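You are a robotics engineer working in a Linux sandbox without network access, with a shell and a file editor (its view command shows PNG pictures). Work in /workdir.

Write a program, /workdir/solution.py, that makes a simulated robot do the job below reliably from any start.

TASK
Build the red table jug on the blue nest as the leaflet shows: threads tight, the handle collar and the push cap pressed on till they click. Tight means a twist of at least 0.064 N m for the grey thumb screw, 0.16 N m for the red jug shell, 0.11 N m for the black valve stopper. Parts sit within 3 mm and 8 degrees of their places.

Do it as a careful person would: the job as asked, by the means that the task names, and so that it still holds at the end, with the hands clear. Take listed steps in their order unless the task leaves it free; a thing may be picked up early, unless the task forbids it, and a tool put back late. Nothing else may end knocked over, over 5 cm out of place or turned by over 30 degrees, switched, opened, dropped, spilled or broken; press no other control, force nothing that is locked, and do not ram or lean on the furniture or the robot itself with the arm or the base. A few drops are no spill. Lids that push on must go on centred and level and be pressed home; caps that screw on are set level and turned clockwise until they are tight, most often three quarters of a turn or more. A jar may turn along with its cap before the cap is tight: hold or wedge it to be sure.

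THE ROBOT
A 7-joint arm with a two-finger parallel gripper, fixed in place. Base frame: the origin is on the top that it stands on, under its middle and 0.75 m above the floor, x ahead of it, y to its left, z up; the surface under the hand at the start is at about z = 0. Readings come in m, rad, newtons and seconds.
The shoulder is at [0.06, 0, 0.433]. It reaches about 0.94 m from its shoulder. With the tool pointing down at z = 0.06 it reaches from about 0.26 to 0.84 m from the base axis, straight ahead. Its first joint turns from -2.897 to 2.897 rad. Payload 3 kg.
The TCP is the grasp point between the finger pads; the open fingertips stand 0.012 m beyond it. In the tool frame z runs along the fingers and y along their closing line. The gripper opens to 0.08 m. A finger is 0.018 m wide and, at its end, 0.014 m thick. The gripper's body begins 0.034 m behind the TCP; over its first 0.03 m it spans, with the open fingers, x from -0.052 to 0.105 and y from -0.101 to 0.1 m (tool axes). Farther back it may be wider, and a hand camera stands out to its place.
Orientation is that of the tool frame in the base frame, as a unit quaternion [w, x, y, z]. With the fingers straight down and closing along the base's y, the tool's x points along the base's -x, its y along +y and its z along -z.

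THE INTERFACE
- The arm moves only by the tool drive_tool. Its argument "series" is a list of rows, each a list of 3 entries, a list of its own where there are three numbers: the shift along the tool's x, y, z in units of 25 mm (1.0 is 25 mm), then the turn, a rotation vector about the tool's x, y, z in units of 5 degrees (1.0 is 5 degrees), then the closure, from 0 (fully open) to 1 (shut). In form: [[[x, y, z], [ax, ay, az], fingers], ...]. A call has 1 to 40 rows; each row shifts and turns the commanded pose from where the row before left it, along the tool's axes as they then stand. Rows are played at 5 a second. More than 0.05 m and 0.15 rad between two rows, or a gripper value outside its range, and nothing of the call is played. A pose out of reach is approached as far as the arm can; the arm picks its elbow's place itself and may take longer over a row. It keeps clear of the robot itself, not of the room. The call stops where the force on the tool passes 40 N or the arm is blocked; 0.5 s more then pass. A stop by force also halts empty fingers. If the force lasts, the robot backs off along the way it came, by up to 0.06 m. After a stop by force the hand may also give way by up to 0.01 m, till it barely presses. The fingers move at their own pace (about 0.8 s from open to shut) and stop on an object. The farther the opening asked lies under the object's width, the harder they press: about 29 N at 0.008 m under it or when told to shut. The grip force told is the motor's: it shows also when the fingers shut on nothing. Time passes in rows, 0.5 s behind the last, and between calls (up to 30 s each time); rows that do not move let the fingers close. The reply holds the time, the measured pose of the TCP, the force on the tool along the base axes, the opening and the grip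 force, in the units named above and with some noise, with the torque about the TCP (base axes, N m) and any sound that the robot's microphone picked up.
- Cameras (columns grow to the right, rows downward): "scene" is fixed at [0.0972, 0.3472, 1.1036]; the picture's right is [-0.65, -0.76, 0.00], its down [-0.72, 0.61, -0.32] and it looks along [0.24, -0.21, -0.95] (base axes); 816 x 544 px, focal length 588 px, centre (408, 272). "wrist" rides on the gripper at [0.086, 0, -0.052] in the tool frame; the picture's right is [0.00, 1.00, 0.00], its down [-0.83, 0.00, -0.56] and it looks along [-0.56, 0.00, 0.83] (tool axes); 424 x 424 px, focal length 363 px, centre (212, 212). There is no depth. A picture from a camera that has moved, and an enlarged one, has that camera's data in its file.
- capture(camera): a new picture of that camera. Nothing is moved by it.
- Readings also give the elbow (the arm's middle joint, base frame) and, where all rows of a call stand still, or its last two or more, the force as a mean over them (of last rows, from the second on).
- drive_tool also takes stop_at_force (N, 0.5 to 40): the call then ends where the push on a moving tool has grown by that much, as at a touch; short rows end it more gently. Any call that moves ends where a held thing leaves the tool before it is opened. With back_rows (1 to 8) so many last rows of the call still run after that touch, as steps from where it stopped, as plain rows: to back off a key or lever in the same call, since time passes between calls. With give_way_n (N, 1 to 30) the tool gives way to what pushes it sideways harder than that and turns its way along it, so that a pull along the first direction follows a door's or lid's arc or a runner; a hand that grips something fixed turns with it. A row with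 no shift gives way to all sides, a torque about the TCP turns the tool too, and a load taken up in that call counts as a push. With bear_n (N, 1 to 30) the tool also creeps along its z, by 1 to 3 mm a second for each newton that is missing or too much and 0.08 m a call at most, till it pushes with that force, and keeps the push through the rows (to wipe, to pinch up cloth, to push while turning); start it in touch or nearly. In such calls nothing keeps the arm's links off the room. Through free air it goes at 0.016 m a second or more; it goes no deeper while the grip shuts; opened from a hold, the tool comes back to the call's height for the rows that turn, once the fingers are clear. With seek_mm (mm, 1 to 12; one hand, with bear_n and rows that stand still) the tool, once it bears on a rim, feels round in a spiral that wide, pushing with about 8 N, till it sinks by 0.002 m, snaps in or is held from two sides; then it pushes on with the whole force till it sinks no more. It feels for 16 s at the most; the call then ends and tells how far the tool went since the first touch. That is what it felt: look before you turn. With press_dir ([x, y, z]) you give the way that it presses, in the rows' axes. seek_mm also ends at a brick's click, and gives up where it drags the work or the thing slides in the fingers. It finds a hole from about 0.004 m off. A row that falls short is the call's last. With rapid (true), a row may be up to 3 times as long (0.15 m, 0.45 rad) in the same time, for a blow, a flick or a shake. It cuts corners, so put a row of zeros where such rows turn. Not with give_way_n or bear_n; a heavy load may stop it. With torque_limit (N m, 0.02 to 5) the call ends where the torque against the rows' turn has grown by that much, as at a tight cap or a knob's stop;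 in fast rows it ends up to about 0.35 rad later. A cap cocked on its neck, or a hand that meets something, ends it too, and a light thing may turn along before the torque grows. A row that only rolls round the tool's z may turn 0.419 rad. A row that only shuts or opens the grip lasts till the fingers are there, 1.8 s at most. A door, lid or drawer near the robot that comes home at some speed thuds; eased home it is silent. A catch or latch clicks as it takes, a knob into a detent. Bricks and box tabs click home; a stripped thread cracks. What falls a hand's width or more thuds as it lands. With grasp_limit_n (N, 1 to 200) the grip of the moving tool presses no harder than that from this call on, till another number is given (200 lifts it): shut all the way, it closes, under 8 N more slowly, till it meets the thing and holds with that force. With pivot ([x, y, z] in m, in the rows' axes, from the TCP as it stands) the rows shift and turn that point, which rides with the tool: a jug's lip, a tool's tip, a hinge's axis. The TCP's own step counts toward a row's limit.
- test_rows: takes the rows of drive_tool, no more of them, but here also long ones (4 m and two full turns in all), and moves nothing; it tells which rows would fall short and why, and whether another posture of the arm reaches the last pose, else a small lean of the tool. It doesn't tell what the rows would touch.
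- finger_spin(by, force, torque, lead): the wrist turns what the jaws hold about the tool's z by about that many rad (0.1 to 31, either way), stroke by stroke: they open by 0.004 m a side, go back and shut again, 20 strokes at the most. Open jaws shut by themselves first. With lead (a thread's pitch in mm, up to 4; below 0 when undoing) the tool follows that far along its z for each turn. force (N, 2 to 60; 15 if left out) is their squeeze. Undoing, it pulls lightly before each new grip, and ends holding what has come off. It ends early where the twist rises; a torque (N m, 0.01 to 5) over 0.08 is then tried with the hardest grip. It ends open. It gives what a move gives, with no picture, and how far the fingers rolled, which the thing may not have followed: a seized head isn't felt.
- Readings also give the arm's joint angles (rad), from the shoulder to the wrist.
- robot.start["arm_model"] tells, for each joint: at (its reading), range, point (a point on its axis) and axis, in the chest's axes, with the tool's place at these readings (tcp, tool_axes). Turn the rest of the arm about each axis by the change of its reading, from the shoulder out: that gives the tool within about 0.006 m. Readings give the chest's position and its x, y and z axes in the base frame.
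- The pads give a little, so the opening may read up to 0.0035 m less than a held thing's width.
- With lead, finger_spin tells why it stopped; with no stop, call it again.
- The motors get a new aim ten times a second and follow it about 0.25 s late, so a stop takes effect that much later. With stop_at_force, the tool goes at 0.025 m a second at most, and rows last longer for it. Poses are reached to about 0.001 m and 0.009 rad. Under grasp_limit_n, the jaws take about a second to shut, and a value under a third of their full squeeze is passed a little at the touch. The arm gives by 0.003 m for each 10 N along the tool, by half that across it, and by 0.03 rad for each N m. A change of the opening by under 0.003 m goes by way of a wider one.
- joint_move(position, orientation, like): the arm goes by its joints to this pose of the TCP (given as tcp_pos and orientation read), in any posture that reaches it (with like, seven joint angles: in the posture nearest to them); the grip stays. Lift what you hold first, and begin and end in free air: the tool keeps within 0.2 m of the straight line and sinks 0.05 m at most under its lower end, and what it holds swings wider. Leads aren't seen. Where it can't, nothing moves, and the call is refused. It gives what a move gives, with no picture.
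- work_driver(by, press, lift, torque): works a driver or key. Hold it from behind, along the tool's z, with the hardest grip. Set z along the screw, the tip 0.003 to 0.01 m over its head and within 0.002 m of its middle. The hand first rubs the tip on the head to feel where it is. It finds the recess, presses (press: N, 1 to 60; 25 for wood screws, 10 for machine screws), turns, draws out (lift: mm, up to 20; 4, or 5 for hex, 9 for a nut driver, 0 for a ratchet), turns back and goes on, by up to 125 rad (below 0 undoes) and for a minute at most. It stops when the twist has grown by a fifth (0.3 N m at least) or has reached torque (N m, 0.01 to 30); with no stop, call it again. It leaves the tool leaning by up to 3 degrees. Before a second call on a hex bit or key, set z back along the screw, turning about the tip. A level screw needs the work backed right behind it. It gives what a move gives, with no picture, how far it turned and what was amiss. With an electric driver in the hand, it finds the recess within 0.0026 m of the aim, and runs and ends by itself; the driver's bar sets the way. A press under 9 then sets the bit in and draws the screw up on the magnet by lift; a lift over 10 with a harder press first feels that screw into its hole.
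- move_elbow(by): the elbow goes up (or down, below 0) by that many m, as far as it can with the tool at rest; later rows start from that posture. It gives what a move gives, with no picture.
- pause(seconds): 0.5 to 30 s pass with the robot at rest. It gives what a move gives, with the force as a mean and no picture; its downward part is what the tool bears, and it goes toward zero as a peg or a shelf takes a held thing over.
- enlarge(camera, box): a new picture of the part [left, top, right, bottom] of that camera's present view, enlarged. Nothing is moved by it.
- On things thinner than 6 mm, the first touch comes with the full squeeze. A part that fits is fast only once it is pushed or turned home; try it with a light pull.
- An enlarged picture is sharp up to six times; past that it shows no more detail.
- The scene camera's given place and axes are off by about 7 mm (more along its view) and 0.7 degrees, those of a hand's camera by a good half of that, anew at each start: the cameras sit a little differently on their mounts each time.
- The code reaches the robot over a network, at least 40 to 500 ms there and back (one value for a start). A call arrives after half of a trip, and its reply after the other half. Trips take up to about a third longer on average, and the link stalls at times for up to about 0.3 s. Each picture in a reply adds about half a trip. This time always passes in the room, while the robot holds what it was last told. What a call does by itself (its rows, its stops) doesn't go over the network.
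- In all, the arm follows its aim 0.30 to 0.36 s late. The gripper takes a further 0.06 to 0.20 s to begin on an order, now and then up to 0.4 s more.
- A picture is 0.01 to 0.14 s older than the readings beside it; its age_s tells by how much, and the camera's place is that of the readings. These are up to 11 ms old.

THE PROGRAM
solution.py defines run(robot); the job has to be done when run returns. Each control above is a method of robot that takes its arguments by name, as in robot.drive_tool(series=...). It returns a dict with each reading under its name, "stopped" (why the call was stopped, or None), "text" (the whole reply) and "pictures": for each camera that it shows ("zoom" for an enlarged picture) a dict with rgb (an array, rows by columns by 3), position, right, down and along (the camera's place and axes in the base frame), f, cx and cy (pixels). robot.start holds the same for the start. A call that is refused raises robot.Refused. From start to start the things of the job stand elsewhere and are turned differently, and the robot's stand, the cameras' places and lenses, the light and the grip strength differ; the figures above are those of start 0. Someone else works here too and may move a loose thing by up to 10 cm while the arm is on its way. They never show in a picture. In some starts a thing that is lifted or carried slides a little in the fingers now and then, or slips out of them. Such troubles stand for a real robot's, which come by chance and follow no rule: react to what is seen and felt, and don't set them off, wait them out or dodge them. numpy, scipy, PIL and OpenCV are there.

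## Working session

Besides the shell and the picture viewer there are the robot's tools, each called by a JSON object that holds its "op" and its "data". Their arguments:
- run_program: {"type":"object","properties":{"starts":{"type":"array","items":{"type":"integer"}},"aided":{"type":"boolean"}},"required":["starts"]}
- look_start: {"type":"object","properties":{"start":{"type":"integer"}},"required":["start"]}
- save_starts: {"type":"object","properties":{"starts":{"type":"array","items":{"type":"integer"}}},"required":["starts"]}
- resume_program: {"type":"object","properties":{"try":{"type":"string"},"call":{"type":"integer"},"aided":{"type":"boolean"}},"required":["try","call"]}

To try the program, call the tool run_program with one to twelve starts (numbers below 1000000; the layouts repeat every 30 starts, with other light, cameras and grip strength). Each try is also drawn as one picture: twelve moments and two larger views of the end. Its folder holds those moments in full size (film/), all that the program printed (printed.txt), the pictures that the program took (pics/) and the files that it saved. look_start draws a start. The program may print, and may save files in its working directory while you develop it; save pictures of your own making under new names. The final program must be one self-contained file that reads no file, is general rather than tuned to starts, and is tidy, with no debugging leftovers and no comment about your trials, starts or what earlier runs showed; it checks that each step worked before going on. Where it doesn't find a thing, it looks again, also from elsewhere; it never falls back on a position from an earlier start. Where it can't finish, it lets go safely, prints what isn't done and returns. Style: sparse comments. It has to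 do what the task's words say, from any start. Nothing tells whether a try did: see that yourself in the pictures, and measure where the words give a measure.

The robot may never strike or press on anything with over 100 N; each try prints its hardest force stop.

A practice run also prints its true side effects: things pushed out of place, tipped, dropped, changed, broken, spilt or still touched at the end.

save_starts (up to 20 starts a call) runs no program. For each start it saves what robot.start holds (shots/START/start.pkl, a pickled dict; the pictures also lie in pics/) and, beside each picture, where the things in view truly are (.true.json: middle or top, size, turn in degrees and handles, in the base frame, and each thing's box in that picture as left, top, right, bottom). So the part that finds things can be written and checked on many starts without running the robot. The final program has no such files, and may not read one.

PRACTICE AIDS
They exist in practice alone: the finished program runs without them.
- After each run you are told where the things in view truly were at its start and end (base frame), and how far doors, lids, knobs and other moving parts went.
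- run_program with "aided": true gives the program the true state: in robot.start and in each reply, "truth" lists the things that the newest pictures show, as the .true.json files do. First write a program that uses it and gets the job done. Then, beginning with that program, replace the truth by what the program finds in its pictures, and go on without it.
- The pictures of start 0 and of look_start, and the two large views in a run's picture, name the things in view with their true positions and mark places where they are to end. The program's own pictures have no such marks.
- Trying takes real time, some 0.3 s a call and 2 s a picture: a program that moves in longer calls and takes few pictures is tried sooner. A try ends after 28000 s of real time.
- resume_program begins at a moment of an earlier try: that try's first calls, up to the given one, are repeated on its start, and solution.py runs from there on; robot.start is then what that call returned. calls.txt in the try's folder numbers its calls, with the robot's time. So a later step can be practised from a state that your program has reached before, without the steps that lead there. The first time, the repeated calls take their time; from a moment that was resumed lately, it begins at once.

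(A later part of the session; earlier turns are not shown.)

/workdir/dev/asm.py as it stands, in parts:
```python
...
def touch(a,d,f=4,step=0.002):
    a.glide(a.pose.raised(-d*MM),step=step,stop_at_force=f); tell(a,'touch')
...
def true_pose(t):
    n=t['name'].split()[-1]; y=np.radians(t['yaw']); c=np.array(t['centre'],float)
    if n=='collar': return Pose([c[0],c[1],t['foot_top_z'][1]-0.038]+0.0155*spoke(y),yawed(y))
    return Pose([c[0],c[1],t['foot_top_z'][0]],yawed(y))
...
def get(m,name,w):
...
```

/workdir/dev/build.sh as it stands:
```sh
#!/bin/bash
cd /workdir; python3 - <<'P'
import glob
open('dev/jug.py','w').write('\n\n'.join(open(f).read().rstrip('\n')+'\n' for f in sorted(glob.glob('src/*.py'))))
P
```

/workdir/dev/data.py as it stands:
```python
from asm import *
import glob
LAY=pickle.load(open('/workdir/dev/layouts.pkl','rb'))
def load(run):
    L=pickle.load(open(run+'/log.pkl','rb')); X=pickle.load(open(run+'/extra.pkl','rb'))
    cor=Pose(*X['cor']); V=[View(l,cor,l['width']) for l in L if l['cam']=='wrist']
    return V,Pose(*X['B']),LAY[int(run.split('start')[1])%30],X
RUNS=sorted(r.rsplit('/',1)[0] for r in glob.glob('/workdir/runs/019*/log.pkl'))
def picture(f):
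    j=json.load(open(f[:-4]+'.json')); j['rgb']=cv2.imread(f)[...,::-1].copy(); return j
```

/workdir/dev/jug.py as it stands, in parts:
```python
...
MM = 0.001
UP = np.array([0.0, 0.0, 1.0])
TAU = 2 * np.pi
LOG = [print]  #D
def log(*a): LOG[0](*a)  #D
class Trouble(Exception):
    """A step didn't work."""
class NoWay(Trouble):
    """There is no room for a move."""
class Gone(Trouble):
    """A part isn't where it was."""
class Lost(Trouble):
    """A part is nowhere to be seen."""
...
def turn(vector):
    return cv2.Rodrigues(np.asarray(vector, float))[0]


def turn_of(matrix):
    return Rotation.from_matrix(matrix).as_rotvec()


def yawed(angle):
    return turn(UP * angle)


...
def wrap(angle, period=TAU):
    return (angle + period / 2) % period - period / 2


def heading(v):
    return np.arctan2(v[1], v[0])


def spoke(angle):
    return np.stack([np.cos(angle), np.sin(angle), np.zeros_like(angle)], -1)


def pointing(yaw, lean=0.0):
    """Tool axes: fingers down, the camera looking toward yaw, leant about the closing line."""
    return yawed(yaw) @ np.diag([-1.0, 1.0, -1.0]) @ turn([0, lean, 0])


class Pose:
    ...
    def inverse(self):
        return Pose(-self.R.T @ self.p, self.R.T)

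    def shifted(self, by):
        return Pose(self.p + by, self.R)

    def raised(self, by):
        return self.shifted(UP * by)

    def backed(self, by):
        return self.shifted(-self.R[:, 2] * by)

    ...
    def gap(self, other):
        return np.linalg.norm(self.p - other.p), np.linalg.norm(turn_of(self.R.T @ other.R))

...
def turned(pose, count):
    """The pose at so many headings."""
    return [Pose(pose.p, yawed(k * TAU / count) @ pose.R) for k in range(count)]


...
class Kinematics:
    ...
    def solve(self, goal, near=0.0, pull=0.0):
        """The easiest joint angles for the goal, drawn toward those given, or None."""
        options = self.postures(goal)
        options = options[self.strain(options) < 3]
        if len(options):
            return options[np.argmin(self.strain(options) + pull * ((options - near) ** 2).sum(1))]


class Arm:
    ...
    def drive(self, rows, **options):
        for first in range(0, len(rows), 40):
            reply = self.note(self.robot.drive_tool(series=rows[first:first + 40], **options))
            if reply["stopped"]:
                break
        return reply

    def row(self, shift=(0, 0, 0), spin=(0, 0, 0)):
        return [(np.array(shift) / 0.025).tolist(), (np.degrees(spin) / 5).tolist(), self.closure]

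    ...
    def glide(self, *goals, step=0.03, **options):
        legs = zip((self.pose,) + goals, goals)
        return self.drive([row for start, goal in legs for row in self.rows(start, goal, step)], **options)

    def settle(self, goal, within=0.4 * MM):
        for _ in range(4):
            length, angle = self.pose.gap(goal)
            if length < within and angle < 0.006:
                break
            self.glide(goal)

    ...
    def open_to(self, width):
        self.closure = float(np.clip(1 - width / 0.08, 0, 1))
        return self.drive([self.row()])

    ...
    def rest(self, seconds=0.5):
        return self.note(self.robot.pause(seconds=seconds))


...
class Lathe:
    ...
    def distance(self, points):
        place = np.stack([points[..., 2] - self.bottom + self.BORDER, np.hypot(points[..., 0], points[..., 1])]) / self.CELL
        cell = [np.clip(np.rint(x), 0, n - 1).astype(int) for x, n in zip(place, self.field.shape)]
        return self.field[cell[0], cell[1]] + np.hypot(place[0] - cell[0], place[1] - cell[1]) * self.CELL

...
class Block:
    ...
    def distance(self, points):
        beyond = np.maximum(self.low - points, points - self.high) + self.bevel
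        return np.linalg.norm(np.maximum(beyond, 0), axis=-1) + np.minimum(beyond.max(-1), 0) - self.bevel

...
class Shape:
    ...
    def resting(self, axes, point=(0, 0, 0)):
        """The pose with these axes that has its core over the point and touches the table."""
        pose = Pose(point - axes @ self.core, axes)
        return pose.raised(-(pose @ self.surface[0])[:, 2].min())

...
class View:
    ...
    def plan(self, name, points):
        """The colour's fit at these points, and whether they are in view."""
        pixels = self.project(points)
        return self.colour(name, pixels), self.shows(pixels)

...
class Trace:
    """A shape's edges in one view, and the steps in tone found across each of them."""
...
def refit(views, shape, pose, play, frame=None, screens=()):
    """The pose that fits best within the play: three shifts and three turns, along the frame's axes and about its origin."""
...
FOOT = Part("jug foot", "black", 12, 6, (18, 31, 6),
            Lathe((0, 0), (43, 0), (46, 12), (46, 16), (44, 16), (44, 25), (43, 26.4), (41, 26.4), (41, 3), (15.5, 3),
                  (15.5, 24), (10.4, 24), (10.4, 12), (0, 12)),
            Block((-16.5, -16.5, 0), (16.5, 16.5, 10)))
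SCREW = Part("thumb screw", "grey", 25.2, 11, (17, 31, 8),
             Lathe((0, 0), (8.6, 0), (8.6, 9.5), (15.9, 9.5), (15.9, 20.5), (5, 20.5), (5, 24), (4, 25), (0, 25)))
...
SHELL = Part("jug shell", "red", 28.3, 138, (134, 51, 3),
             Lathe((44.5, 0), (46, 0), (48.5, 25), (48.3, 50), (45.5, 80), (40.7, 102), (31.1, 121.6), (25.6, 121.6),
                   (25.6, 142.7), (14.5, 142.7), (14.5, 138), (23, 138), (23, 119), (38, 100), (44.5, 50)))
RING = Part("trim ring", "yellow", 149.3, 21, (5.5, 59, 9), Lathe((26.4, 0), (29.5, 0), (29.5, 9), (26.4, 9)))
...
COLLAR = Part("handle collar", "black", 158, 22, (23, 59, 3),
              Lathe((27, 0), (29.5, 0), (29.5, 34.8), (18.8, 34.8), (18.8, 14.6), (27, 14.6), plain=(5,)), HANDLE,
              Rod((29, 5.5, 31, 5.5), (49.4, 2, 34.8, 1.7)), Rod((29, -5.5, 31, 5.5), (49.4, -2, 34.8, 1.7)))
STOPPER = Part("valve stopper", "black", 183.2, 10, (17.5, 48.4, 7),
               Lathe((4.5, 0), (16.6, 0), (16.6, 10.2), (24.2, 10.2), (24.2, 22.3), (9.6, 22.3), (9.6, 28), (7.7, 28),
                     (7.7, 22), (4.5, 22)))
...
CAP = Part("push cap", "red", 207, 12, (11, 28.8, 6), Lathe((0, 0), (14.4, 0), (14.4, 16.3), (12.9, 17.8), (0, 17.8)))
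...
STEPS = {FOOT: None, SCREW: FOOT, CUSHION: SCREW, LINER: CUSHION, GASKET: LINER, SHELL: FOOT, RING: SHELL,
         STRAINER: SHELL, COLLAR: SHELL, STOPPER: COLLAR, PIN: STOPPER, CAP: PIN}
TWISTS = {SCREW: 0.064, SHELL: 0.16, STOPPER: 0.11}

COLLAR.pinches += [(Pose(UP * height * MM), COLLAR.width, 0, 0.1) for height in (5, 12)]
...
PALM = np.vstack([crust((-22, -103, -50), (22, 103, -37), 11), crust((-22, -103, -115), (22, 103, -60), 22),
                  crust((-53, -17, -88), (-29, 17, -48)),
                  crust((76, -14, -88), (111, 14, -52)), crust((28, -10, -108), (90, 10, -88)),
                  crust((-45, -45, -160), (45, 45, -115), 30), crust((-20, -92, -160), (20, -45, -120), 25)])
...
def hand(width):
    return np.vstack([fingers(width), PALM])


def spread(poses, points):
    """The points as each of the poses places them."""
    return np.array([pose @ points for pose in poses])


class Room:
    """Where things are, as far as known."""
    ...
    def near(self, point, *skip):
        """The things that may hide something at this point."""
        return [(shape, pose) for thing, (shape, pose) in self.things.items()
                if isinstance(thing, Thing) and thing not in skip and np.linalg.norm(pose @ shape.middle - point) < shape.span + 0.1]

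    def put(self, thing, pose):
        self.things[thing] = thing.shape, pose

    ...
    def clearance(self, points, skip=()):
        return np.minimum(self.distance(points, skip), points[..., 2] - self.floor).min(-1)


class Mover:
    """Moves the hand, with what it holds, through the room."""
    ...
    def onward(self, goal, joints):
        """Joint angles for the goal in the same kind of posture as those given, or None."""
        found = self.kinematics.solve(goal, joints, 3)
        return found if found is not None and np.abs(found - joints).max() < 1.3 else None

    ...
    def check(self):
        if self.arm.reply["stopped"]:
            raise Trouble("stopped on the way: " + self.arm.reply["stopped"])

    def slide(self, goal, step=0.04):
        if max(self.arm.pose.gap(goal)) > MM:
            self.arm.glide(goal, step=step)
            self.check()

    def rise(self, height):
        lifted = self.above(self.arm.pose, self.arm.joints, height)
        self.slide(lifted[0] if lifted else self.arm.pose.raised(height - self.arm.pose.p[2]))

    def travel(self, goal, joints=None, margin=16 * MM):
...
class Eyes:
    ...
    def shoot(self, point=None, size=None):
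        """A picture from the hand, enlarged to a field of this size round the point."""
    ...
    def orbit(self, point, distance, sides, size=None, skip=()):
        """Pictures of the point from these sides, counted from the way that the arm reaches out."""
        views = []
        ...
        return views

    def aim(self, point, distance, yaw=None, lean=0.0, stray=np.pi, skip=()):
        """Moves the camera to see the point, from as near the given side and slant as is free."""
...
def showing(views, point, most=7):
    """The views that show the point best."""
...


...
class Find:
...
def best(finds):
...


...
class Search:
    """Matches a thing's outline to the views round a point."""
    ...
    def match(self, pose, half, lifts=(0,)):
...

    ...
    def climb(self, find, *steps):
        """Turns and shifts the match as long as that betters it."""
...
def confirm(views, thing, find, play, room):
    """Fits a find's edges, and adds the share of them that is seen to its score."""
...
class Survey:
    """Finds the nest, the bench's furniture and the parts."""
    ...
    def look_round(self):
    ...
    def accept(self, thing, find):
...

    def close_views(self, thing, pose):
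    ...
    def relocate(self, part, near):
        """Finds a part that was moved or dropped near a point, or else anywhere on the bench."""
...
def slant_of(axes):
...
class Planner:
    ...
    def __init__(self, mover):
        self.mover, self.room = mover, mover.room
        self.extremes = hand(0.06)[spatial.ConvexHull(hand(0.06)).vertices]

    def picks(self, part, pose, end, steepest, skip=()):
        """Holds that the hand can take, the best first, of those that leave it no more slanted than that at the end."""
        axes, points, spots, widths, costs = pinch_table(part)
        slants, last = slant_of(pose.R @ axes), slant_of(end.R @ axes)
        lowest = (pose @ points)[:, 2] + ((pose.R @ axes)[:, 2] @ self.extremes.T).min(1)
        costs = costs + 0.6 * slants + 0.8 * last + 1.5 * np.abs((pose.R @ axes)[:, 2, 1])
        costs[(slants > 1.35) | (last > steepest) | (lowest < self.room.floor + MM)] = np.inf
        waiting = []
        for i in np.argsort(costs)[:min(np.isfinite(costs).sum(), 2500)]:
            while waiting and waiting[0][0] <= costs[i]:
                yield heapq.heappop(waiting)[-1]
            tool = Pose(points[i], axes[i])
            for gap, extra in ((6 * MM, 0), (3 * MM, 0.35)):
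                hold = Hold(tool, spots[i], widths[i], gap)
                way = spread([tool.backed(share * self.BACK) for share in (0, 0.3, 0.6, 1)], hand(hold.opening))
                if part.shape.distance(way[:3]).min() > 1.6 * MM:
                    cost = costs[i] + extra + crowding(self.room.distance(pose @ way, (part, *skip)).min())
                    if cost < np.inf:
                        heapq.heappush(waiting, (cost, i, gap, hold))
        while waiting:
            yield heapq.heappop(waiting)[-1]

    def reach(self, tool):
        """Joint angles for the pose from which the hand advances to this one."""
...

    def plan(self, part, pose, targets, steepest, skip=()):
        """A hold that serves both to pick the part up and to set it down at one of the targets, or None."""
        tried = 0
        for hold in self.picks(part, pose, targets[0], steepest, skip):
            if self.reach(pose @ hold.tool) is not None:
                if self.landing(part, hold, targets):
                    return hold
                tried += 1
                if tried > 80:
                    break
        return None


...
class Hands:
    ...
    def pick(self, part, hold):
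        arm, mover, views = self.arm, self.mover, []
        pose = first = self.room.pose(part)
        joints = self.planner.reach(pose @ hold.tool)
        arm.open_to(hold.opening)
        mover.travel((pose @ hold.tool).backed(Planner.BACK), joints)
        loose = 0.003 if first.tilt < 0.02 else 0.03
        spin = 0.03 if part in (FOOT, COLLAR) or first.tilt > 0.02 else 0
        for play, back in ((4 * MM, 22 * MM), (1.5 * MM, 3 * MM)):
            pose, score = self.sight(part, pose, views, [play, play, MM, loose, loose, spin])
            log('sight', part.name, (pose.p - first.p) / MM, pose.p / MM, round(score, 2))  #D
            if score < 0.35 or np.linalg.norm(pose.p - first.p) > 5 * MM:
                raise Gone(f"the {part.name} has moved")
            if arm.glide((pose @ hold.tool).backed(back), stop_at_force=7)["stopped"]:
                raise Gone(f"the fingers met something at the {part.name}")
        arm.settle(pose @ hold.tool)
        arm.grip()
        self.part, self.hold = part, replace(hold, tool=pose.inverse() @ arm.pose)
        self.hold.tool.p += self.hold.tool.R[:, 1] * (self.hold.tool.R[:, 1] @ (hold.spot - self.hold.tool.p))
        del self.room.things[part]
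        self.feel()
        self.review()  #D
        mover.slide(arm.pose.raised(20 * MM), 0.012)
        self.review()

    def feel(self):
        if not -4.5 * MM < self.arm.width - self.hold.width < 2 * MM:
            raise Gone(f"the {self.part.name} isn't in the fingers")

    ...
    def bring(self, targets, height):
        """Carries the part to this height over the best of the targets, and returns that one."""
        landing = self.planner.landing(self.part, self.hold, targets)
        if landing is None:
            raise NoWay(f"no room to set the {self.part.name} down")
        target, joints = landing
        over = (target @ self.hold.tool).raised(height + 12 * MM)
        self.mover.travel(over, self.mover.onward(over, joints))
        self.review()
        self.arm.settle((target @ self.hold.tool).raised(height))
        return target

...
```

```bash
cd /workdir; python3 - <<'P'
s=open('src/d_parts.py').read()
s=s.replace('''TWISTS = {SCREW: 0.064, SHELL: 0.16, STOPPER: 0.11}
''','''# How far above its seat a part rests before it is screwed down or clicked on.
PROUD = {SCREW: 3.8 * MM, SHELL: 4.7 * MM, STOPPER: 2.2 * MM, COLLAR: 10.6 * MM, CAP: 5 * MM}
# The twist asked for, the twist aimed at (N m) and the pitch.
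THREADS = {SCREW: (0.064, 0.17, 1.5 * MM), SHELL: (0.16, 0.29, 3 * MM), STOPPER: (0.11, 0.2, 2.5 * MM)}
CLICKS = (COLLAR, CAP)
''')
open('src/d_parts.py','w').write(s)

s=open('src/i_grasp.py').read()
s=s.replace('''        self.extremes = ''','''        self.shunned = []
        self.extremes = ''')
s=s.replace("def picks(self, part, pose, end, steepest, skip=()):","def picks(self, part, pose, end, steepest):")
s=s.replace("(part, *skip)","(part,)").replace("def plan(self, part, pose, targets, steepest, skip=()):","def plan(self, part, pose, targets, steepest):").replace("targets[0], steepest, skip)","targets[0], steepest)")
s=s.replace('''        costs[(slants''','''        for failed in self.shunned:
            costs += np.interp(((pose.R @ axes) * failed).sum((1, 2)), (2.3, 2.9), (0, 1.2))
        costs[(slants''')
s+='''
    def arc(self, part, tool):
        """The widest clockwise stroke about the upright tool that is free: its first pose, the joints there, and its angle."""
        joints, step = self.mover.kinematics.solve(tool), 0.06
        if joints is None:
            raise NoWay(f"the {part.name} is out of reach")
        turns = np.arange(self.mover.kinematics.low[6] + 0.45, self.mover.kinematics.high[6] - 0.35, step) - joints[6]
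        poses = [tool @ Pose(R=yawed(angle)) for angle in turns]
        outline = np.vstack([hand(part.width + 9 * MM), PALM + 7 * MM * UP])
        free = self.room.distance(spread(poses, outline), tuple(thing for thing in STEPS if self.room.in_jug(thing))).min(1) > 7 * MM
        runs = [range(len(turns))[run] for run, in ndimage.find_objects(ndimage.label(free)[0])]
        run = max(runs, key=len, default=range(0))
        if len(run) * step < 0.9:
            raise NoWay(f"no room to turn the {part.name}")
        angle = min((len(run) - 1) * step, 4.3)
        return poses[run[0]], joints + np.eye(7)[6] * turns[run[0]], angle
'''
open('src/i_grasp.py','w').write(s)

s=open('src/e_plan.py').read()
s=s.replace('''    def put(self''','''    def in_jug(self, part):
        return part in self.things and np.linalg.norm((self.pose(part).p - self.pose("nest").p)[:2]) < 12 * MM

    def put(self''')
open('src/e_plan.py','w').write(s)
P
cat > src/j_hands.py <<'P'
# ---------------------------------------------------------------- picking, placing, turning

class Hands:
    def __init__(self, eyes):
        self.eyes, self.mover, self.arm, self.room = eyes, eyes.mover, eyes.arm, eyes.mover.room
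        self.planner = Planner(self.mover)
        self.part = self.hold = None

    def pick(self, part, hold):
        """Looks twice on the way in, since the part may be moved meanwhile."""
        arm, mover, views = self.arm, self.mover, []
        pose = first = self.room.pose(part)
        joints = self.planner.reach(pose @ hold.tool)
        arm.open_to(hold.opening)
        mover.travel((pose @ hold.tool).backed(Planner.BACK), joints)
        loose = 0.003 if first.tilt < 0.02 else 0.03
        spin = 0.02 if part in (FOOT, COLLAR) or first.tilt > 0.02 else 0
        for play, back in ((4 * MM, 22 * MM), (1.5 * MM, 3 * MM)):
            views.append(self.eyes.shoot(pose @ part.shape.middle, max(3 * part.shape.span, 0.08)))
            pose, score = refit(views, part.shape, pose, [play, play, 0.7 * MM, loose, loose, spin], screens=self.room.near(pose.p, part))
            outline = 1.4 * Search(views[-1:], part, pose @ part.shape.core, 0).match(pose, 0).score
            log('sight', part.name, (pose.p - first.p) / MM, pose.p / MM, score, outline)  #D
            if score < 0.3 or np.linalg.norm(pose.p - first.p) > 6 * MM:
                raise Gone(f"the {part.name} has moved")
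            if arm.glide((pose @ hold.tool).backed(back), stop_at_force=7)["stopped"]:
                raise Gone(f"the fingers met something at the {part.name}")
        arm.settle(pose @ hold.tool)
        if arm.pose.gap(pose @ hold.tool)[0] > 2 * MM:
            raise NoWay(f"the hand can't get to the {part.name}")
        arm.grip()
        tool = pose.inverse() @ arm.pose
        tool.p += tool.R[:, 1] * (tool.R[:, 1] @ (hold.spot - tool.p))
        self.part, self.hold = part, replace(hold, tool=tool)
        del self.room.things[part]
        self.feel()
        mover.slide(arm.pose.raised(22 * MM), 0.012)
        self.review()

    @property
    def holding(self):
        return self.part is not None and -5 * MM < self.arm.width - self.hold.width < 2.5 * MM

    @property
    def carried(self):
        return self.arm.pose @ self.hold.tool.inverse()

    def feel(self):
        if not self.holding:
            raise Gone(f"the {self.part.name} isn't in the fingers")

    def review(self):
        """Looks how the part sits between the fingers, and takes note if it has slid."""
        self.feel()
        shape, pose, views = self.part.shape, self.carried, [self.eyes.shoot()]
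        frame = Pose(pose @ self.hold.spot, self.arm.pose.R)
        same, unmoved = refit(views, shape, pose, [0.6 * MM, 0.4 * MM, 0.6 * MM, 0.002, 0.005, 0.002], frame)
        found, score = refit(views, shape, pose, [5 * MM, 0.4 * MM, 7 * MM, 0.002, 0.2, 0.002], frame)
        change = frame.inverse() @ found @ pose.inverse() @ frame
        log('held', self.part.name, change.p / MM, np.degrees(turn_of(change.R)), score, unmoved, self.arm.width / MM, 'at', pose.p / MM)  #D
        if score > max(unmoved + 0.07, 0.4) and (np.linalg.norm(change.p) > 2 * MM or abs(turn_of(change.R)[1]) > 0.05):
            log('SLID')  #D
            self.hold.tool = found.inverse() @ self.arm.pose
        self.mover.load = self.hold.tool.inverse() @ shape.skin

    def bring(self, targets, height):
        """Carries the part to this height over the best of the targets, and returns that one."""
        landing = self.planner.landing(self.part, self.hold, targets)
        if landing is None:
            raise NoWay(f"no room to set the {self.part.name} down")
        target, joints = landing
        over = (target @ self.hold.tool).raised(height + 12 * MM)
        self.mover.travel(over, self.mover.onward(over, joints))
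        self.review()
        self.hover(target, height)
        return target

    def hover(self, target, height):
        self.arm.settle((target @ self.hold.tool).raised(height))
        self.feel()

    def lower(self, height, step=1.2 * MM, force=4):
        """Goes down till the part is at this height or touches something; tells whether it touched."""
        stopped = self.arm.glide(self.arm.pose.raised(height - self.carried.p[2]), step=step, stop_at_force=force)["stopped"]
        self.feel()
        return bool(stopped)

    def bear(self, force, rows=5):
        """Pushes down; tells whether that made a click."""
        reply = self.arm.drive([self.arm.row()] * rows, bear_n=force, press_dir=(-self.arm.pose.R[2]).tolist())
        log('bear', force, self.arm.pose.p / MM, self.arm.force, reply.get('heard'))  #D
        return any(sound in str(reply.get("heard")) for sound in ("snap", "click"))

    def release(self):
        arm, part = self.arm, self.part
        self.room.put(part, self.carried)
        arm.open_to(self.hold.width + 7 * MM)
        self.part, self.mover.load = None, np.zeros((0, 3))
        self.mover.slide(arm.pose.backed(35 * MM), 0.015)

    def let_go(self):
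        """Opens the fingers and draws back, whatever state they are in."""
        arm = self.arm
        if arm.closure == 1:
            arm.open_to(min(arm.width + 10 * MM, 0.08))
        self.part, self.mover.load = None, np.zeros((0, 3))
        back = arm.pose.backed(40 * MM)
        if self.room.clearance(back @ hand(arm.width)) >= min(self.room.clearance(arm.pose @ hand(arm.width)), 5 * MM):
            arm.glide(back, step=0.015)

    def press(self, part, force):
        """Presses on the part's top with the fingertips; tells whether it clicked."""
        top, arm = self.room.pose(part) @ (UP * part.top), self.arm
        tools = turned(Pose(top + 20 * MM * UP, pointing(heading(top))), 12)
        width = max(part.width - 20 * MM, 0)
        tool = max(tools, key=lambda tool: min(self.room.distance(tool.raised(-0.02) @ PALM).min(), 15 * MM))
        arm.open_to(width)
        self.mover.travel(tool.raised(15 * MM))
        arm.settle(tool)
        arm.glide(tool.raised(-25 * MM), step=1.5 * MM, stop_at_force=4)
        clicked = self.bear(force, 10)
        self.mover.slide(arm.pose.raised(30 * MM))
        return clicked

    def twist(self, readings):
        return np.mean([self.arm.rest()["torque"][2] for _ in range(readings)])

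    def screw(self, part):
        """Turns the part clockwise, stroke by stroke, till it is tight."""
        arm, (asked, aim, pitch) = self.arm, THREADS[part]
        pose, opening = self.room.pose(part), part.width + 9 * MM
        axis = pose @ (UP * part.spot) * [1, 1, 0]
        tool = Pose(axis + UP * (part.seat + part.spot + part.depth), pointing(heading(axis)))
        tool, joints, sweep = self.planner.arc(part, tool)
        proud = np.clip(pose.p[2] - part.seat, 0, PROUD[part])
        arm.open_to(opening)
        self.mover.travel(tool.raised(proud + 30 * MM), self.mover.onward(tool.raised(proud + 30 * MM), joints))
        total, snug, zero = 0.0, False, self.twist(4)
        while total < TAU * (PROUD[part] / pitch + 1.5):
            grip = tool.raised(max(proud - pitch * total / TAU, 0) + MM)
            if arm.glide(grip, stop_at_force=7)["stopped"]:
                raise Trouble(f"the fingers met something at the {part.name}")
            arm.settle(grip)
            arm.grip()
            if abs(arm.width - part.width) > 4 * MM:
                raise Gone(f"the {part.name} isn't in the fingers")
            if not snug:
                rows = [arm.row()] * 2 + [arm.row(spin=(0, 0, sweep / np.ceil(sweep / 0.14)))] * int(np.ceil(sweep / 0.14))
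                snug = bool(arm.drive(rows, bear_n=4, torque_limit=max(0.6 * aim, 0.09))["stopped"])
                log('stroke', total, self.stroke(tool), sweep, arm.pose.p / MM, arm.force, arm.reply['torque'], snug)  #D
            twists = []
            while snug and self.stroke(tool) < sweep:
                arm.drive([arm.row(spin=(0, 0, 0.045))])
                twists.append(self.twist(2) - zero)
                if twists[-1] > aim:
                    twists[-1] = (twists[-1] + self.twist(2) - zero) / 2
                if twists[-1] > aim or (len(twists) > 6 and min(twists[-7:]) > 1.25 * asked):
                    log('tight', total + self.stroke(tool), np.array(twists), zero)  #D
                    arm.open_to(opening)
                    self.mover.slide(arm.pose.raised(35 * MM), 0.015)
                    return
                snug = len(twists) < 16 or max(twists[-3:]) > 0.06
            if twists: log('steps', np.array(twists))  #D
            stroke = self.stroke(tool)
            total += stroke
            arm.open_to(opening)
            self.mover.slide(Pose(grip.p + 2 * MM * UP, arm.pose.R))
            count = int(np.ceil(abs(stroke) / 0.35))
            arm.drive([arm.row(spin=(0, 0, -stroke / count))] * count)
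            self.mover.check()
        raise Trouble(f"the {part.name} doesn't get tight")

    def stroke(self, tool):
        """How far the hand has turned clockwise from this pose."""
        return (heading(tool.R[:, 0]) - heading(self.arm.pose.R[:, 0]) + 1) % TAU - 1
P
cat > src/k_build.py <<'P'
# ---------------------------------------------------------------- building

def nudges(step, rings):
    yield np.zeros(3)
    for ring in range(1, rings + 1):
        for k in np.arange(6 * ring) * 5 % (6 * ring):
            yield ring * step * spoke(np.array(k * TAU / (6 * ring)))


def socket_heading(views, pose):
    """The foot's pose, turned so that the square over its socket lies on the edges seen."""
    body, square = (Shape(solid) for solid in FOOT.shape.solids)

    def support(place):
        traces = [Trace(view, square, place, MM, screens=[(body, place)]) for view in views]
        return sum(trace.support(np.zeros(len(trace.points)), 0.4 * MM) for trace in traces) / max(sum(len(t.points) for t in traces), 1)

    finds = [Find(support(place), place) for place in turned(pose, 240)[:60]]
    log('socket', np.degrees(heading(best(finds).pose.R[:, 0])) % 90, best(finds).score, np.median([f.score for f in finds]))  #D
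    return best(finds).pose


class Builder:
    def __init__(self, robot):
        self.arm, self.room = Arm(robot), Room()
        self.mover = Mover(self.arm, self.room)
        self.eyes = Eyes(self.mover)
        self.survey, self.hands = Survey(self.eyes), Hands(self.eyes)
        self.planner = self.hands.planner
        self.built, self.last_seen = [], {}
        self.moving = None

    def build(self):
        self.survey.look_round()
        for part in STEPS:
            log('=====', part.name)  #D
            self.install(part)
            self.built.append(part)
        self.mover.rise(0.36)

    def install(self, part):
        self.planner.shunned.clear()
        for _ in range(14):
            try:
                if self.advance(part):
                    return
            except Lost:
                raise
            except Trouble as trouble:
                log('TROUBLE', type(trouble).__name__, trouble)  #D
                self.recover(trouble)
        raise Trouble(f"the {part.name} couldn't be fitted")

    def advance(self, part):
        """Takes the next step toward having the part in the jug; tells whether it is in."""
        room = self.room
        for other in self.loose():
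            if other not in room.things and (other in self.last_seen or other is COLLAR or other is part):
                self.moving = None
                self.survey.relocate(other, self.last_seen.pop(other, None))
        if self.placed(part):
            return self.fasten(part)
        blocker = self.obstructing(part)
        if blocker is not None:
            self.move(blocker, self.parkings(blocker))
        elif not self.move(part, self.stations(part)):
            self.make_room(part)
        return False

    def recover(self, trouble):
        hands, part = self.hands, self.moving
        self.planner.shunned.append(self.arm.pose.R)
        self.arm.rest()
        if hands.holding:
            try:
                return self.put_aside()
            except Trouble as again:
                log('TROUBLE again', again)  #D
                self.arm.rest()
        if hands.holding:
            hands.lower(0.0, 3 * MM)
        if hands.part is not None:
            self.last_seen[part] = hands.carried.p
        elif isinstance(trouble, Gone) and part in self.room.things:
            self.last_seen[part] = self.room.things.pop(part)[1] @ part.shape.core
        hands.let_go()
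        self.arm.rest(1.5)

    # -- where parts belong

    def loose(self):
        return [part for part in STEPS if part not in self.built]

    def seat(self, part):
        under, nest = STEPS[part], self.survey.nest
        centre = nest.p if under is None else self.room.pose(under) @ (UP * under.top)
        # Tightening the stopper takes up the foot's play and turns the collar clockwise by about this much.
        return Pose([*centre[:2], part.seat], nest.R @ yawed(0.04 * (part is COLLAR)))

    def errors(self, part):
        """How far the part lies beside its seat, above it, and askew."""
        pose, seat = self.room.pose(part), self.seat(part)
        if part is RING and pose.tilt > 2:
            pose = pose @ Pose(UP * part.top, turn([np.pi, 0, 0]))
        middle = UP * min(part.top, 0.05)
        return (np.linalg.norm((pose @ middle - seat @ middle)[:2]), (pose @ middle - seat @ middle)[2],
                pose.gap(seat)[1] if part is COLLAR else pose.tilt)

    def placed(self, part):
        beside, above, askew = self.errors(part)
        return beside < 3 * MM and abs(above - PROUD.get(part, 0) / 2) < PROUD.get(part, 0) / 2 + 2.2 * MM and askew < 0.09

    def inspect(self, part):
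        """Measures a part on the jug from two sides."""
        pose, side = self.room.pose(part), heading(-self.arm.pose.R[:, 0]) - heading(self.survey.nest.p)
        top, side = pose @ (UP * part.top), np.clip(wrap(side - 0.8) + 0.8, -1.6, 3.2)
        size, views = 0.2 if part is COLLAR else max(0.08, 3 * part.width / 2, 0.12 * (part is FOOT)), []
        for yaw in heading(top) + np.array([side, side + (1.8 if side < 0.8 else -1.8)]):
            if self.eyes.aim(top, 0.19 if part is COLLAR else 0.15, yaw, 0.1, skip=[part for part in STEPS if self.room.in_jug(part)]):
                views.append(self.eyes.shoot(top, size))
        screens, finds = self.room.near(top, part), []
        for shift, tilt, cost in ((3 * MM, 0.04, 0), (7 * MM, 0.3, 0.06)):
            play = [shift, shift, shift, tilt, tilt, 0.08 * (part in (FOOT, COLLAR))]
            found, score = refit(views, part.shape, pose, play, Pose(top), screens) if views else (pose, 0.0)
            finds.append(Find(score - cost, found))
        self.room.put(part, best(finds).pose)
        log('inspect', part.name, best(finds).pose.p / MM, 'top', best(finds).pose @ (UP * part.top) / MM, np.array(self.errors(part)) * [1000, 1000, 57.3], [f.score for f in finds])  #D
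        if best(finds).score < 0.33:
            raise Gone(f"the {part.name} isn't on the jug")

    # -- moving parts

    def move(self, part, stations):
        """Takes the part to the first of the stations that a hold can be found for; tells whether there was one."""
        self.moving = part
        if part is FOOT and self.room.pose(part).tilt < 0.2:
            self.square_foot()
        for put, targets, steepest in stations:
            hold = self.planner.plan(part, self.room.pose(part), targets, steepest) if targets else None
            if hold is not None:
                log('move', part.name, put.__name__, 'slant', slant_of(self.room.pose(part).R @ hold.tool.R), slant_of(targets[0].R @ hold.tool.R), 'spot', hold.spot / MM, hold.gap)  #D
                self.hands.pick(part, hold)
                put(part, targets)
                return True
        return False

    def square_foot(self):
        pose = self.room.pose(FOOT)
        views = self.eyes.orbit(pose.p + 0.01 * UP, 0.21, (-0.8, 0.7, 2.2), 0.12, (FOOT, "clutter"))
        pose, score = refit(views, Shape(FOOT.shape.solids[0]), pose, self.survey.STANDING, screens=self.room.near(pose.p, FOOT)) if views else (pose, 0)
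        log('foot', pose.p / MM, score)  #D
        if score < 0.3:
            raise Gone("the foot has moved")
        self.room.put(FOOT, socket_heading(views, pose))

    def stations(self, part):
        """Where to take the part next: the way to set it down, the poses that will do, and the hand's greatest slant there."""
        seat, tilt = self.seat(part), self.room.pose(part).tilt
        if part is COLLAR:
            yield self.insert, [seat], 0.5
            yield self.rest_on_neck, turned(seat.raised(PROUD[part]), 24), 1.75
            yield from self.parkings(part)
        elif part is RING and tilt > 2.6:
            yield self.insert, turned(seat @ Pose(UP * part.top, turn([np.pi, 0, 0])), 12), 0.95
        elif tilt < 0.5:
            yield self.insert, turned(seat, 4 if part is FOOT else 12), 0.95
        else:
            yield from self.parkings(part)

    def parkings(self, part):
        """Stations on the free mat: upright if the part can stand, else on its side."""
        spots, shape = self.free_spots(part), part.shape
        rests = [axes for axes in shape.rests if abs(axes[2, 2]) < 0.5]
        if shape.round:
            rests = [np.eye(3)] + [axes @ yawed(roll) for axes in rests or [turn([0, np.pi / 2, 0])] for roll in np.arange(6) * TAU / 6]
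        else:
            rests.sort(key=lambda axes: -axes[2] @ self.room.pose(part).R[2] if part in self.room.things else 0)
        for axes in rests:
            yield self.park, [shape.resting(pose.R @ axes, spot) for spot in spots for pose in turned(Pose(), 8)], 1.15

    def free_spots(self, part):
        survey, span = self.survey, part.shape.span
        here = (self.room.pose(part) if part in self.room.things else self.hands.carried).p
        spots = survey.places()[30:-30:6, 30:-30:6].reshape(-1, 3)
        room = self.room.distance(spots + 0.01 * UP, (part,), 0.2) - span
        costs = (np.linalg.norm(spots - here, axis=1) + 3 * np.abs(np.linalg.norm(spots, axis=1) - 0.52)
                 + 12 * np.maximum(0.07 - room, 0) + 8 * np.maximum(0.2 + span - np.linalg.norm(spots - survey.nest.p, axis=1), 0))
        chosen = []
        for i in np.argsort(costs):
            if room[i] > 0.015 and len(chosen) < 3 and all(np.linalg.norm(spots[i] - other) > 0.08 for other in chosen):
                chosen.append(spots[i])
        return chosen

    def obstructing(self, part):
        """A loose part that lies over this one, or where it is to go."""
        places = [self.seat(part).raised(height) for height in (0, 0.01, 0.02, 0.04)]
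        if part is not COLLAR:
            places += [self.room.pose(part).raised(height) for height in (0.006, 0.012, 0.024, 0.04)]
        points = spread(places, part.shape.skin)
        for other in self.loose():
            if other is not part and other in self.room.things:
                if other.shape.distance(self.room.pose(other).inverse() @ points).min() < (6 if other is COLLAR else 0.5) * MM:
                    return other
        return None

    def make_room(self, part, possible=None):
        """Moves aside whatever keeps the hand from the part or from the jug."""
        things = self.room.things
        ends = (self.room.pose(part).p, self.survey.nest.p)
        gaps = {other: min(np.linalg.norm((things[other][1] @ other.shape.middle - end)[:2]) for end in ends) - other.shape.span
                for other in self.loose() if other is not part and other in things}
        if possible is None:
            def possible():
                return any(self.planner.plan(part, self.room.pose(part), targets, steepest) for _, targets, steepest in self.stations(part))
        for other in [*sorted((other for other in gaps if gaps[other] < 0.13), key=gaps.get), "tall", "clutter"]:
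            if other in things:
                entry = things.pop(other)
                helps = possible()
                log('make room', getattr(other, 'name', other), helps)  #D
                if helps and other not in gaps:
                    return
                things[other] = entry
                if helps and self.move(other, self.parkings(other)):
                    return
        if not self.room.in_jug(part) and self.move(part, self.parkings(part)):
            return
        for other in sorted(gaps, key=gaps.get)[:2]:
            if self.move(other, self.parkings(other)):
                return
        raise Lost(f"the {part.name} can't be got at")

    def put_aside(self):
        part = self.hands.part
        if self.room.distance(self.hands.carried @ part.shape.skin).min() < 10 * MM:
            self.mover.slide(self.arm.pose.raised(min(part.entry, 0.03)), 0.012)
        for put, targets, _ in self.parkings(part):
            if targets and slant_of(targets[0].R @ self.hands.hold.tool.R) < 1.4 and self.planner.landing(part, self.hands.hold, targets):
                return put(part, targets)
        raise NoWay(f"no room to set the {part.name} down")

    def park(self, part, targets):
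        hands = self.hands
        target = hands.bring(targets, 10 * MM)
        hands.lower(target.p[2] - 6 * MM, force=3)
        hands.release()
        pose = self.room.pose(part)
        if pose.tilt > 0.2:
            self.arm.rest(1.5)
            views = self.survey.close_views(part, pose)
            search = Search(views, part, pose @ part.shape.core, 0.015)
            find = confirm(views, part, search.climb(search.match(pose, 0.012), 0.1), self.survey.ASKEW, self.room)
            if not self.survey.accept(part, find):
                raise Gone(f"the {part.name} has rolled away")

    def rest_on_neck(self, part, targets):
        """Leaves the collar loose on the jug's neck, from where it can be taken from above."""
        hands = self.hands
        target = hands.bring(targets, 16 * MM)
        for nudge in nudges(1.3 * MM, 2):
            hands.hover(target.shifted(nudge), 16 * MM if not nudge.any() else hands.carried.p[2] - target.p[2] + 2 * MM)
            hands.lower(target.p[2] + 0.3 * MM, 0.8 * MM, 2.5)
            log('neck', nudge / MM, (hands.carried.p - target.p) / MM, self.arm.force, self.arm.reply['stopped'])  #D
            if hands.carried.p[2] < target.p[2] + 2 * MM:
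                break
        hands.release()
        self.inspect(part)

    def insert(self, part, targets):
        """Lowers the part into its place, feeling round for it where it lands too high."""
        hands, proud = self.hands, PROUD.get(part, 0)
        target = hands.bring(targets, part.entry + 4 * MM)
        touches = []
        for nudge in nudges(0.9 * MM, 2):
            if touches:
                self.mover.slide(self.arm.pose.raised(4 * MM), 0.004)
                if len(touches) % 3 == 1:
                    hands.review()
                hands.hover(target.shifted(nudge), touches[-1][0] + 3 * MM)
            touches.append((self.sink(part, target), nudge))
            log('touch', nudge / MM, touches[-1][0] / MM, hands.carried.p / MM, self.arm.force)  #D
            if touches[-1][0] < 2.5 * MM + proud * (part not in CLICKS):
                break
        else:
            self.mover.slide(self.arm.pose.raised(4 * MM), 0.004)
            hands.hover(target.shifted(min(touches, key=lambda touch: touch[0])[1]), max(touch[0] for touch in touches) + 2 * MM)
            if self.sink(part, target) > proud + 7 * MM:
                raise Trouble(f"the {part.name} doesn't go in")
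        hands.release()
        self.inspect(part)

    def sink(self, part, target):
        """One try at lowering the part; returns how far above its seat it stays."""
        hands, seat = self.hands, target.p[2]
        if hands.carried.p[2] < seat + 0.03 or not hands.lower(seat + 0.025, 4 * MM):
            hands.lower(seat - 3 * MM)
        if part is FOOT and hands.carried.p[2] > seat + 2.5 * MM:
            self.key_foot(seat)
        for force in (8, 15) if part in CLICKS else (4,):
            if hands.bear(force, 7 if part in CLICKS else 4) or hands.carried.p[2] < seat + 2 * MM:
                break
        hands.feel()
        return hands.carried.p[2] - seat

    def key_foot(self, seat):
        """Turns the foot to and fro on the boss till it drops on."""

    def fasten(self, part):
        """Screws a placed part down or presses it home, and tells whether it then sits on its seat."""
        self.moving = part
        if part in THREADS:
            try:
                self.hands.screw(part)
            except NoWay:
                self.make_room(part, lambda: False)
                return False
            self.room.put(part, self.room.pose(part).raised(part.seat - self.room.pose(part).p[2]))
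            self.inspect(part)
        elif part in CLICKS and self.errors(part)[1] > 2.2 * MM:
            self.hands.press(part, 25)
            self.inspect(part)
        beside, above, askew = self.errors(part)
        return beside < 3 * MM and above < 2.2 * MM and askew < 0.1


def run(robot):
    builder = Builder(robot)
    try:
        builder.build()
        print("The jug is built.")
    except (Trouble, robot.Refused) as trouble:
        print(f"Stopped, as {trouble}. Not fitted: {', '.join(part.name for part in builder.loose())}.")
        builder.hands.let_go()
P
dev/build.sh
cat > dev/spy.py <<'P'
import sys,pickle,time,traceback,os,resource
sys.path.insert(0,'/workdir/dev')
import numpy as np
np.set_printoptions(precision=2,suppress=True,linewidth=200)
def fmt(x):
    if isinstance(x,(float,np.floating)): return f'{x:.2f}'
    if isinstance(x,(list,tuple)): return '['+' '.join(fmt(y) for y in x)+']'
    return str(x)
class Spy:
    """Logs calls, stops and (when aided) the truth about the part in hand; the program itself never sees any of it."""
    def __init__(s,robot,jug):
        s.r=robot; s.log=[]; s.t0=time.time(); s.last=robot.start; s.n=0; s.f=open('log.txt','w',buffering=1); s.b=None; s.jug=jug; s.events=[]
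        jug.LOG[0]=s.say
    def say(s,*a):
        line=' '.join(fmt(x) for x in a); s.f.write(f"{s.last['time']:.0f} #{s.n} {line}\n")
        if a[0] in('TROUBLE','TROUBLE again','SLID','REFUSED','HEARD'): s.events.append(f"{s.last['time']:.0f}:{line[:70]}")
    def __getattr__(s,n):
        v=getattr(s.r,n)
        if n in('capture','enlarge'):
            def f(**k):
                r=v(**k); s.n+=1; T=r.pop('truth',None); p=s.b and s.b.moving
                s.log.append(dict(n=s.n,cam=k['camera'],kind=n,truth=T,time=s.last['time'],width=s.last['grip_width'],tcp=s.last['tcp_pos'],quat=s.last['orientation'],part=p and p.name,cor=s.b and (s.b.eyes.correction.p,s.b.eyes.correction.R)))
                for t in T or ():
                    if p and t['name'].endswith(p.name): s.say('   true',np.array(t['centre'])*1000,t['yaw'],t['tilt'],np.array(t['foot_top_z'])*1000,'tcp',np.array(s.last['tcp_pos'])*1000)
                return r
            return f
        if n in('drive_tool','joint_move','pause'):
            def f(**k):
                try: s.last=v(**k)
                except s.r.Refused as e: s.n+=1; s.say('REFUSED',n,e,s.last['joint angles'],k if n=='joint_move' else ''); raise
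                s.n+=1; r=s.last; r.pop('truth',None)
                if r['stopped']: s.say('   stop',r['stopped'][:110],r['wrist_force'])
                if r.get('heard'): s.say('HEARD',r['heard'])
                for key in r:
                    if 'short' in key or 'fell' in key: s.say('   ',key,r[key])
                if 'short' in r['text']: s.say('   short',[l for l in r['text'].split('\n') if 'short' in l][0][:200])
                return r
            return f
        return v
def go(robot,jug,body=None):
    s=Spy(robot,jug); init=jug.Builder.__init__
    def hook(self,r): init(self,r); s.b=self
    jug.Builder.__init__=hook
    try: (body or jug.run)(s)
    except Exception: s.say(traceback.format_exc()); print(traceback.format_exc()[-500:])
    finally:
        pickle.dump(s.log,open('log.pkl','wb'))
        print(f"sim {s.last['time']:.0f} real {time.time()-s.t0:.0f} cpu {time.process_time():.0f} mem {resource.getrusage(0).ru_maxrss//1000}",s.events[:9])
P
cat > solution.py <<'P'
import sys; sys.path.insert(0,'/workdir/dev')
import spy, jug
def run(robot): spy.go(robot,jug)
P
python3 -c "import solution"
cat > /tmp/b.py <<'P'
import sys; sys.path.insert(0,'/workdir/dev')
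from data import *
import jug
for r in ('021_start0','021_start11'):
    L=pickle.load(open(f'runs/{r}/log.pkl','rb')); F=[l for l in L if l['tag']=='jug foot' and l['cam']=='wrist'][:2]
    t=[t for t in F[0]['truth'] if 'foot' in t['name']][0]
    print(open(f'runs/{r}/printed.txt').read().split('cal2')[1][:90])
    cor=Pose()
    V=[View(l,cor,l['width']) for l in F]; P,s=refit(V,Shape(FOOT.shape.solids[0]),true_pose(t),[.006,.006,.005,0,0,0]); t0=time.time(); socket_heading(V,P); print(t['yaw']%90,s,time.time()-t0)
for r in RUNS:
    V,B,T,X=load(r); P=true_pose(T['foot']); W=showing(V,P.p,3); P,s=refit(W,Shape(FOOT.shape.solids[0]),P,[.004,.004,.002,0,0,0]); socket_heading(W,P); print('   true',T['foot']['yaw']%90)
P
python3 /tmp/b.py | paste - -
```

```text
 [0.442 0.081 0.001] [-0.003  0.004 -0.   ] 0.7768257513585187	===== jug foot 49.4
plan s 	socket 51.00000000000003 0.7740426803355512 0.3757213873307881
51.0 0.480767450426642 0.40205883979797363	 [ 0.37  -0.155  0.001] [-0.001 -0.    -0.002] 0.7753604136060547
===== jug foot 63.3	plan
socket 11.5 0.6674649774865917 0.41204591493196535	10.0 0.461786728866904 0.3868091106414795
socket 4.5 0.5874143282641269 0.4039569073040795	   true 9.0
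socket 10.000000000000014 0.6482111456725874 0.42055397340215184	   true 10.0
socket 46.49999999999997 0.6159947194154666 0.44971680791899216	   true 48.0
socket 84.50000000000001 0.6191272157207688 0.4372907925157638	   true 89.0
socket 21.0 0.5912737740578881 0.44694169100403214	   true 24.0
socket 39.0 0.6337965306803901 0.4118964566221097	   true 36.0
socket 59.99999999999999 0.602864714480711 0.4561589595784038	   true 66.0
socket 22.000000000000007 0.6533263973130391 0.46406312693508434	   true 25.0
socket 80.5 0.5250793991624692 0.36029269964833877	   true 79.0
socket 25.0 0.6663094653881657 0.4992199225172279	   true 25.0
socket 47.0 0.6708009169677897 0.41590960551376366	   true 44.0
```

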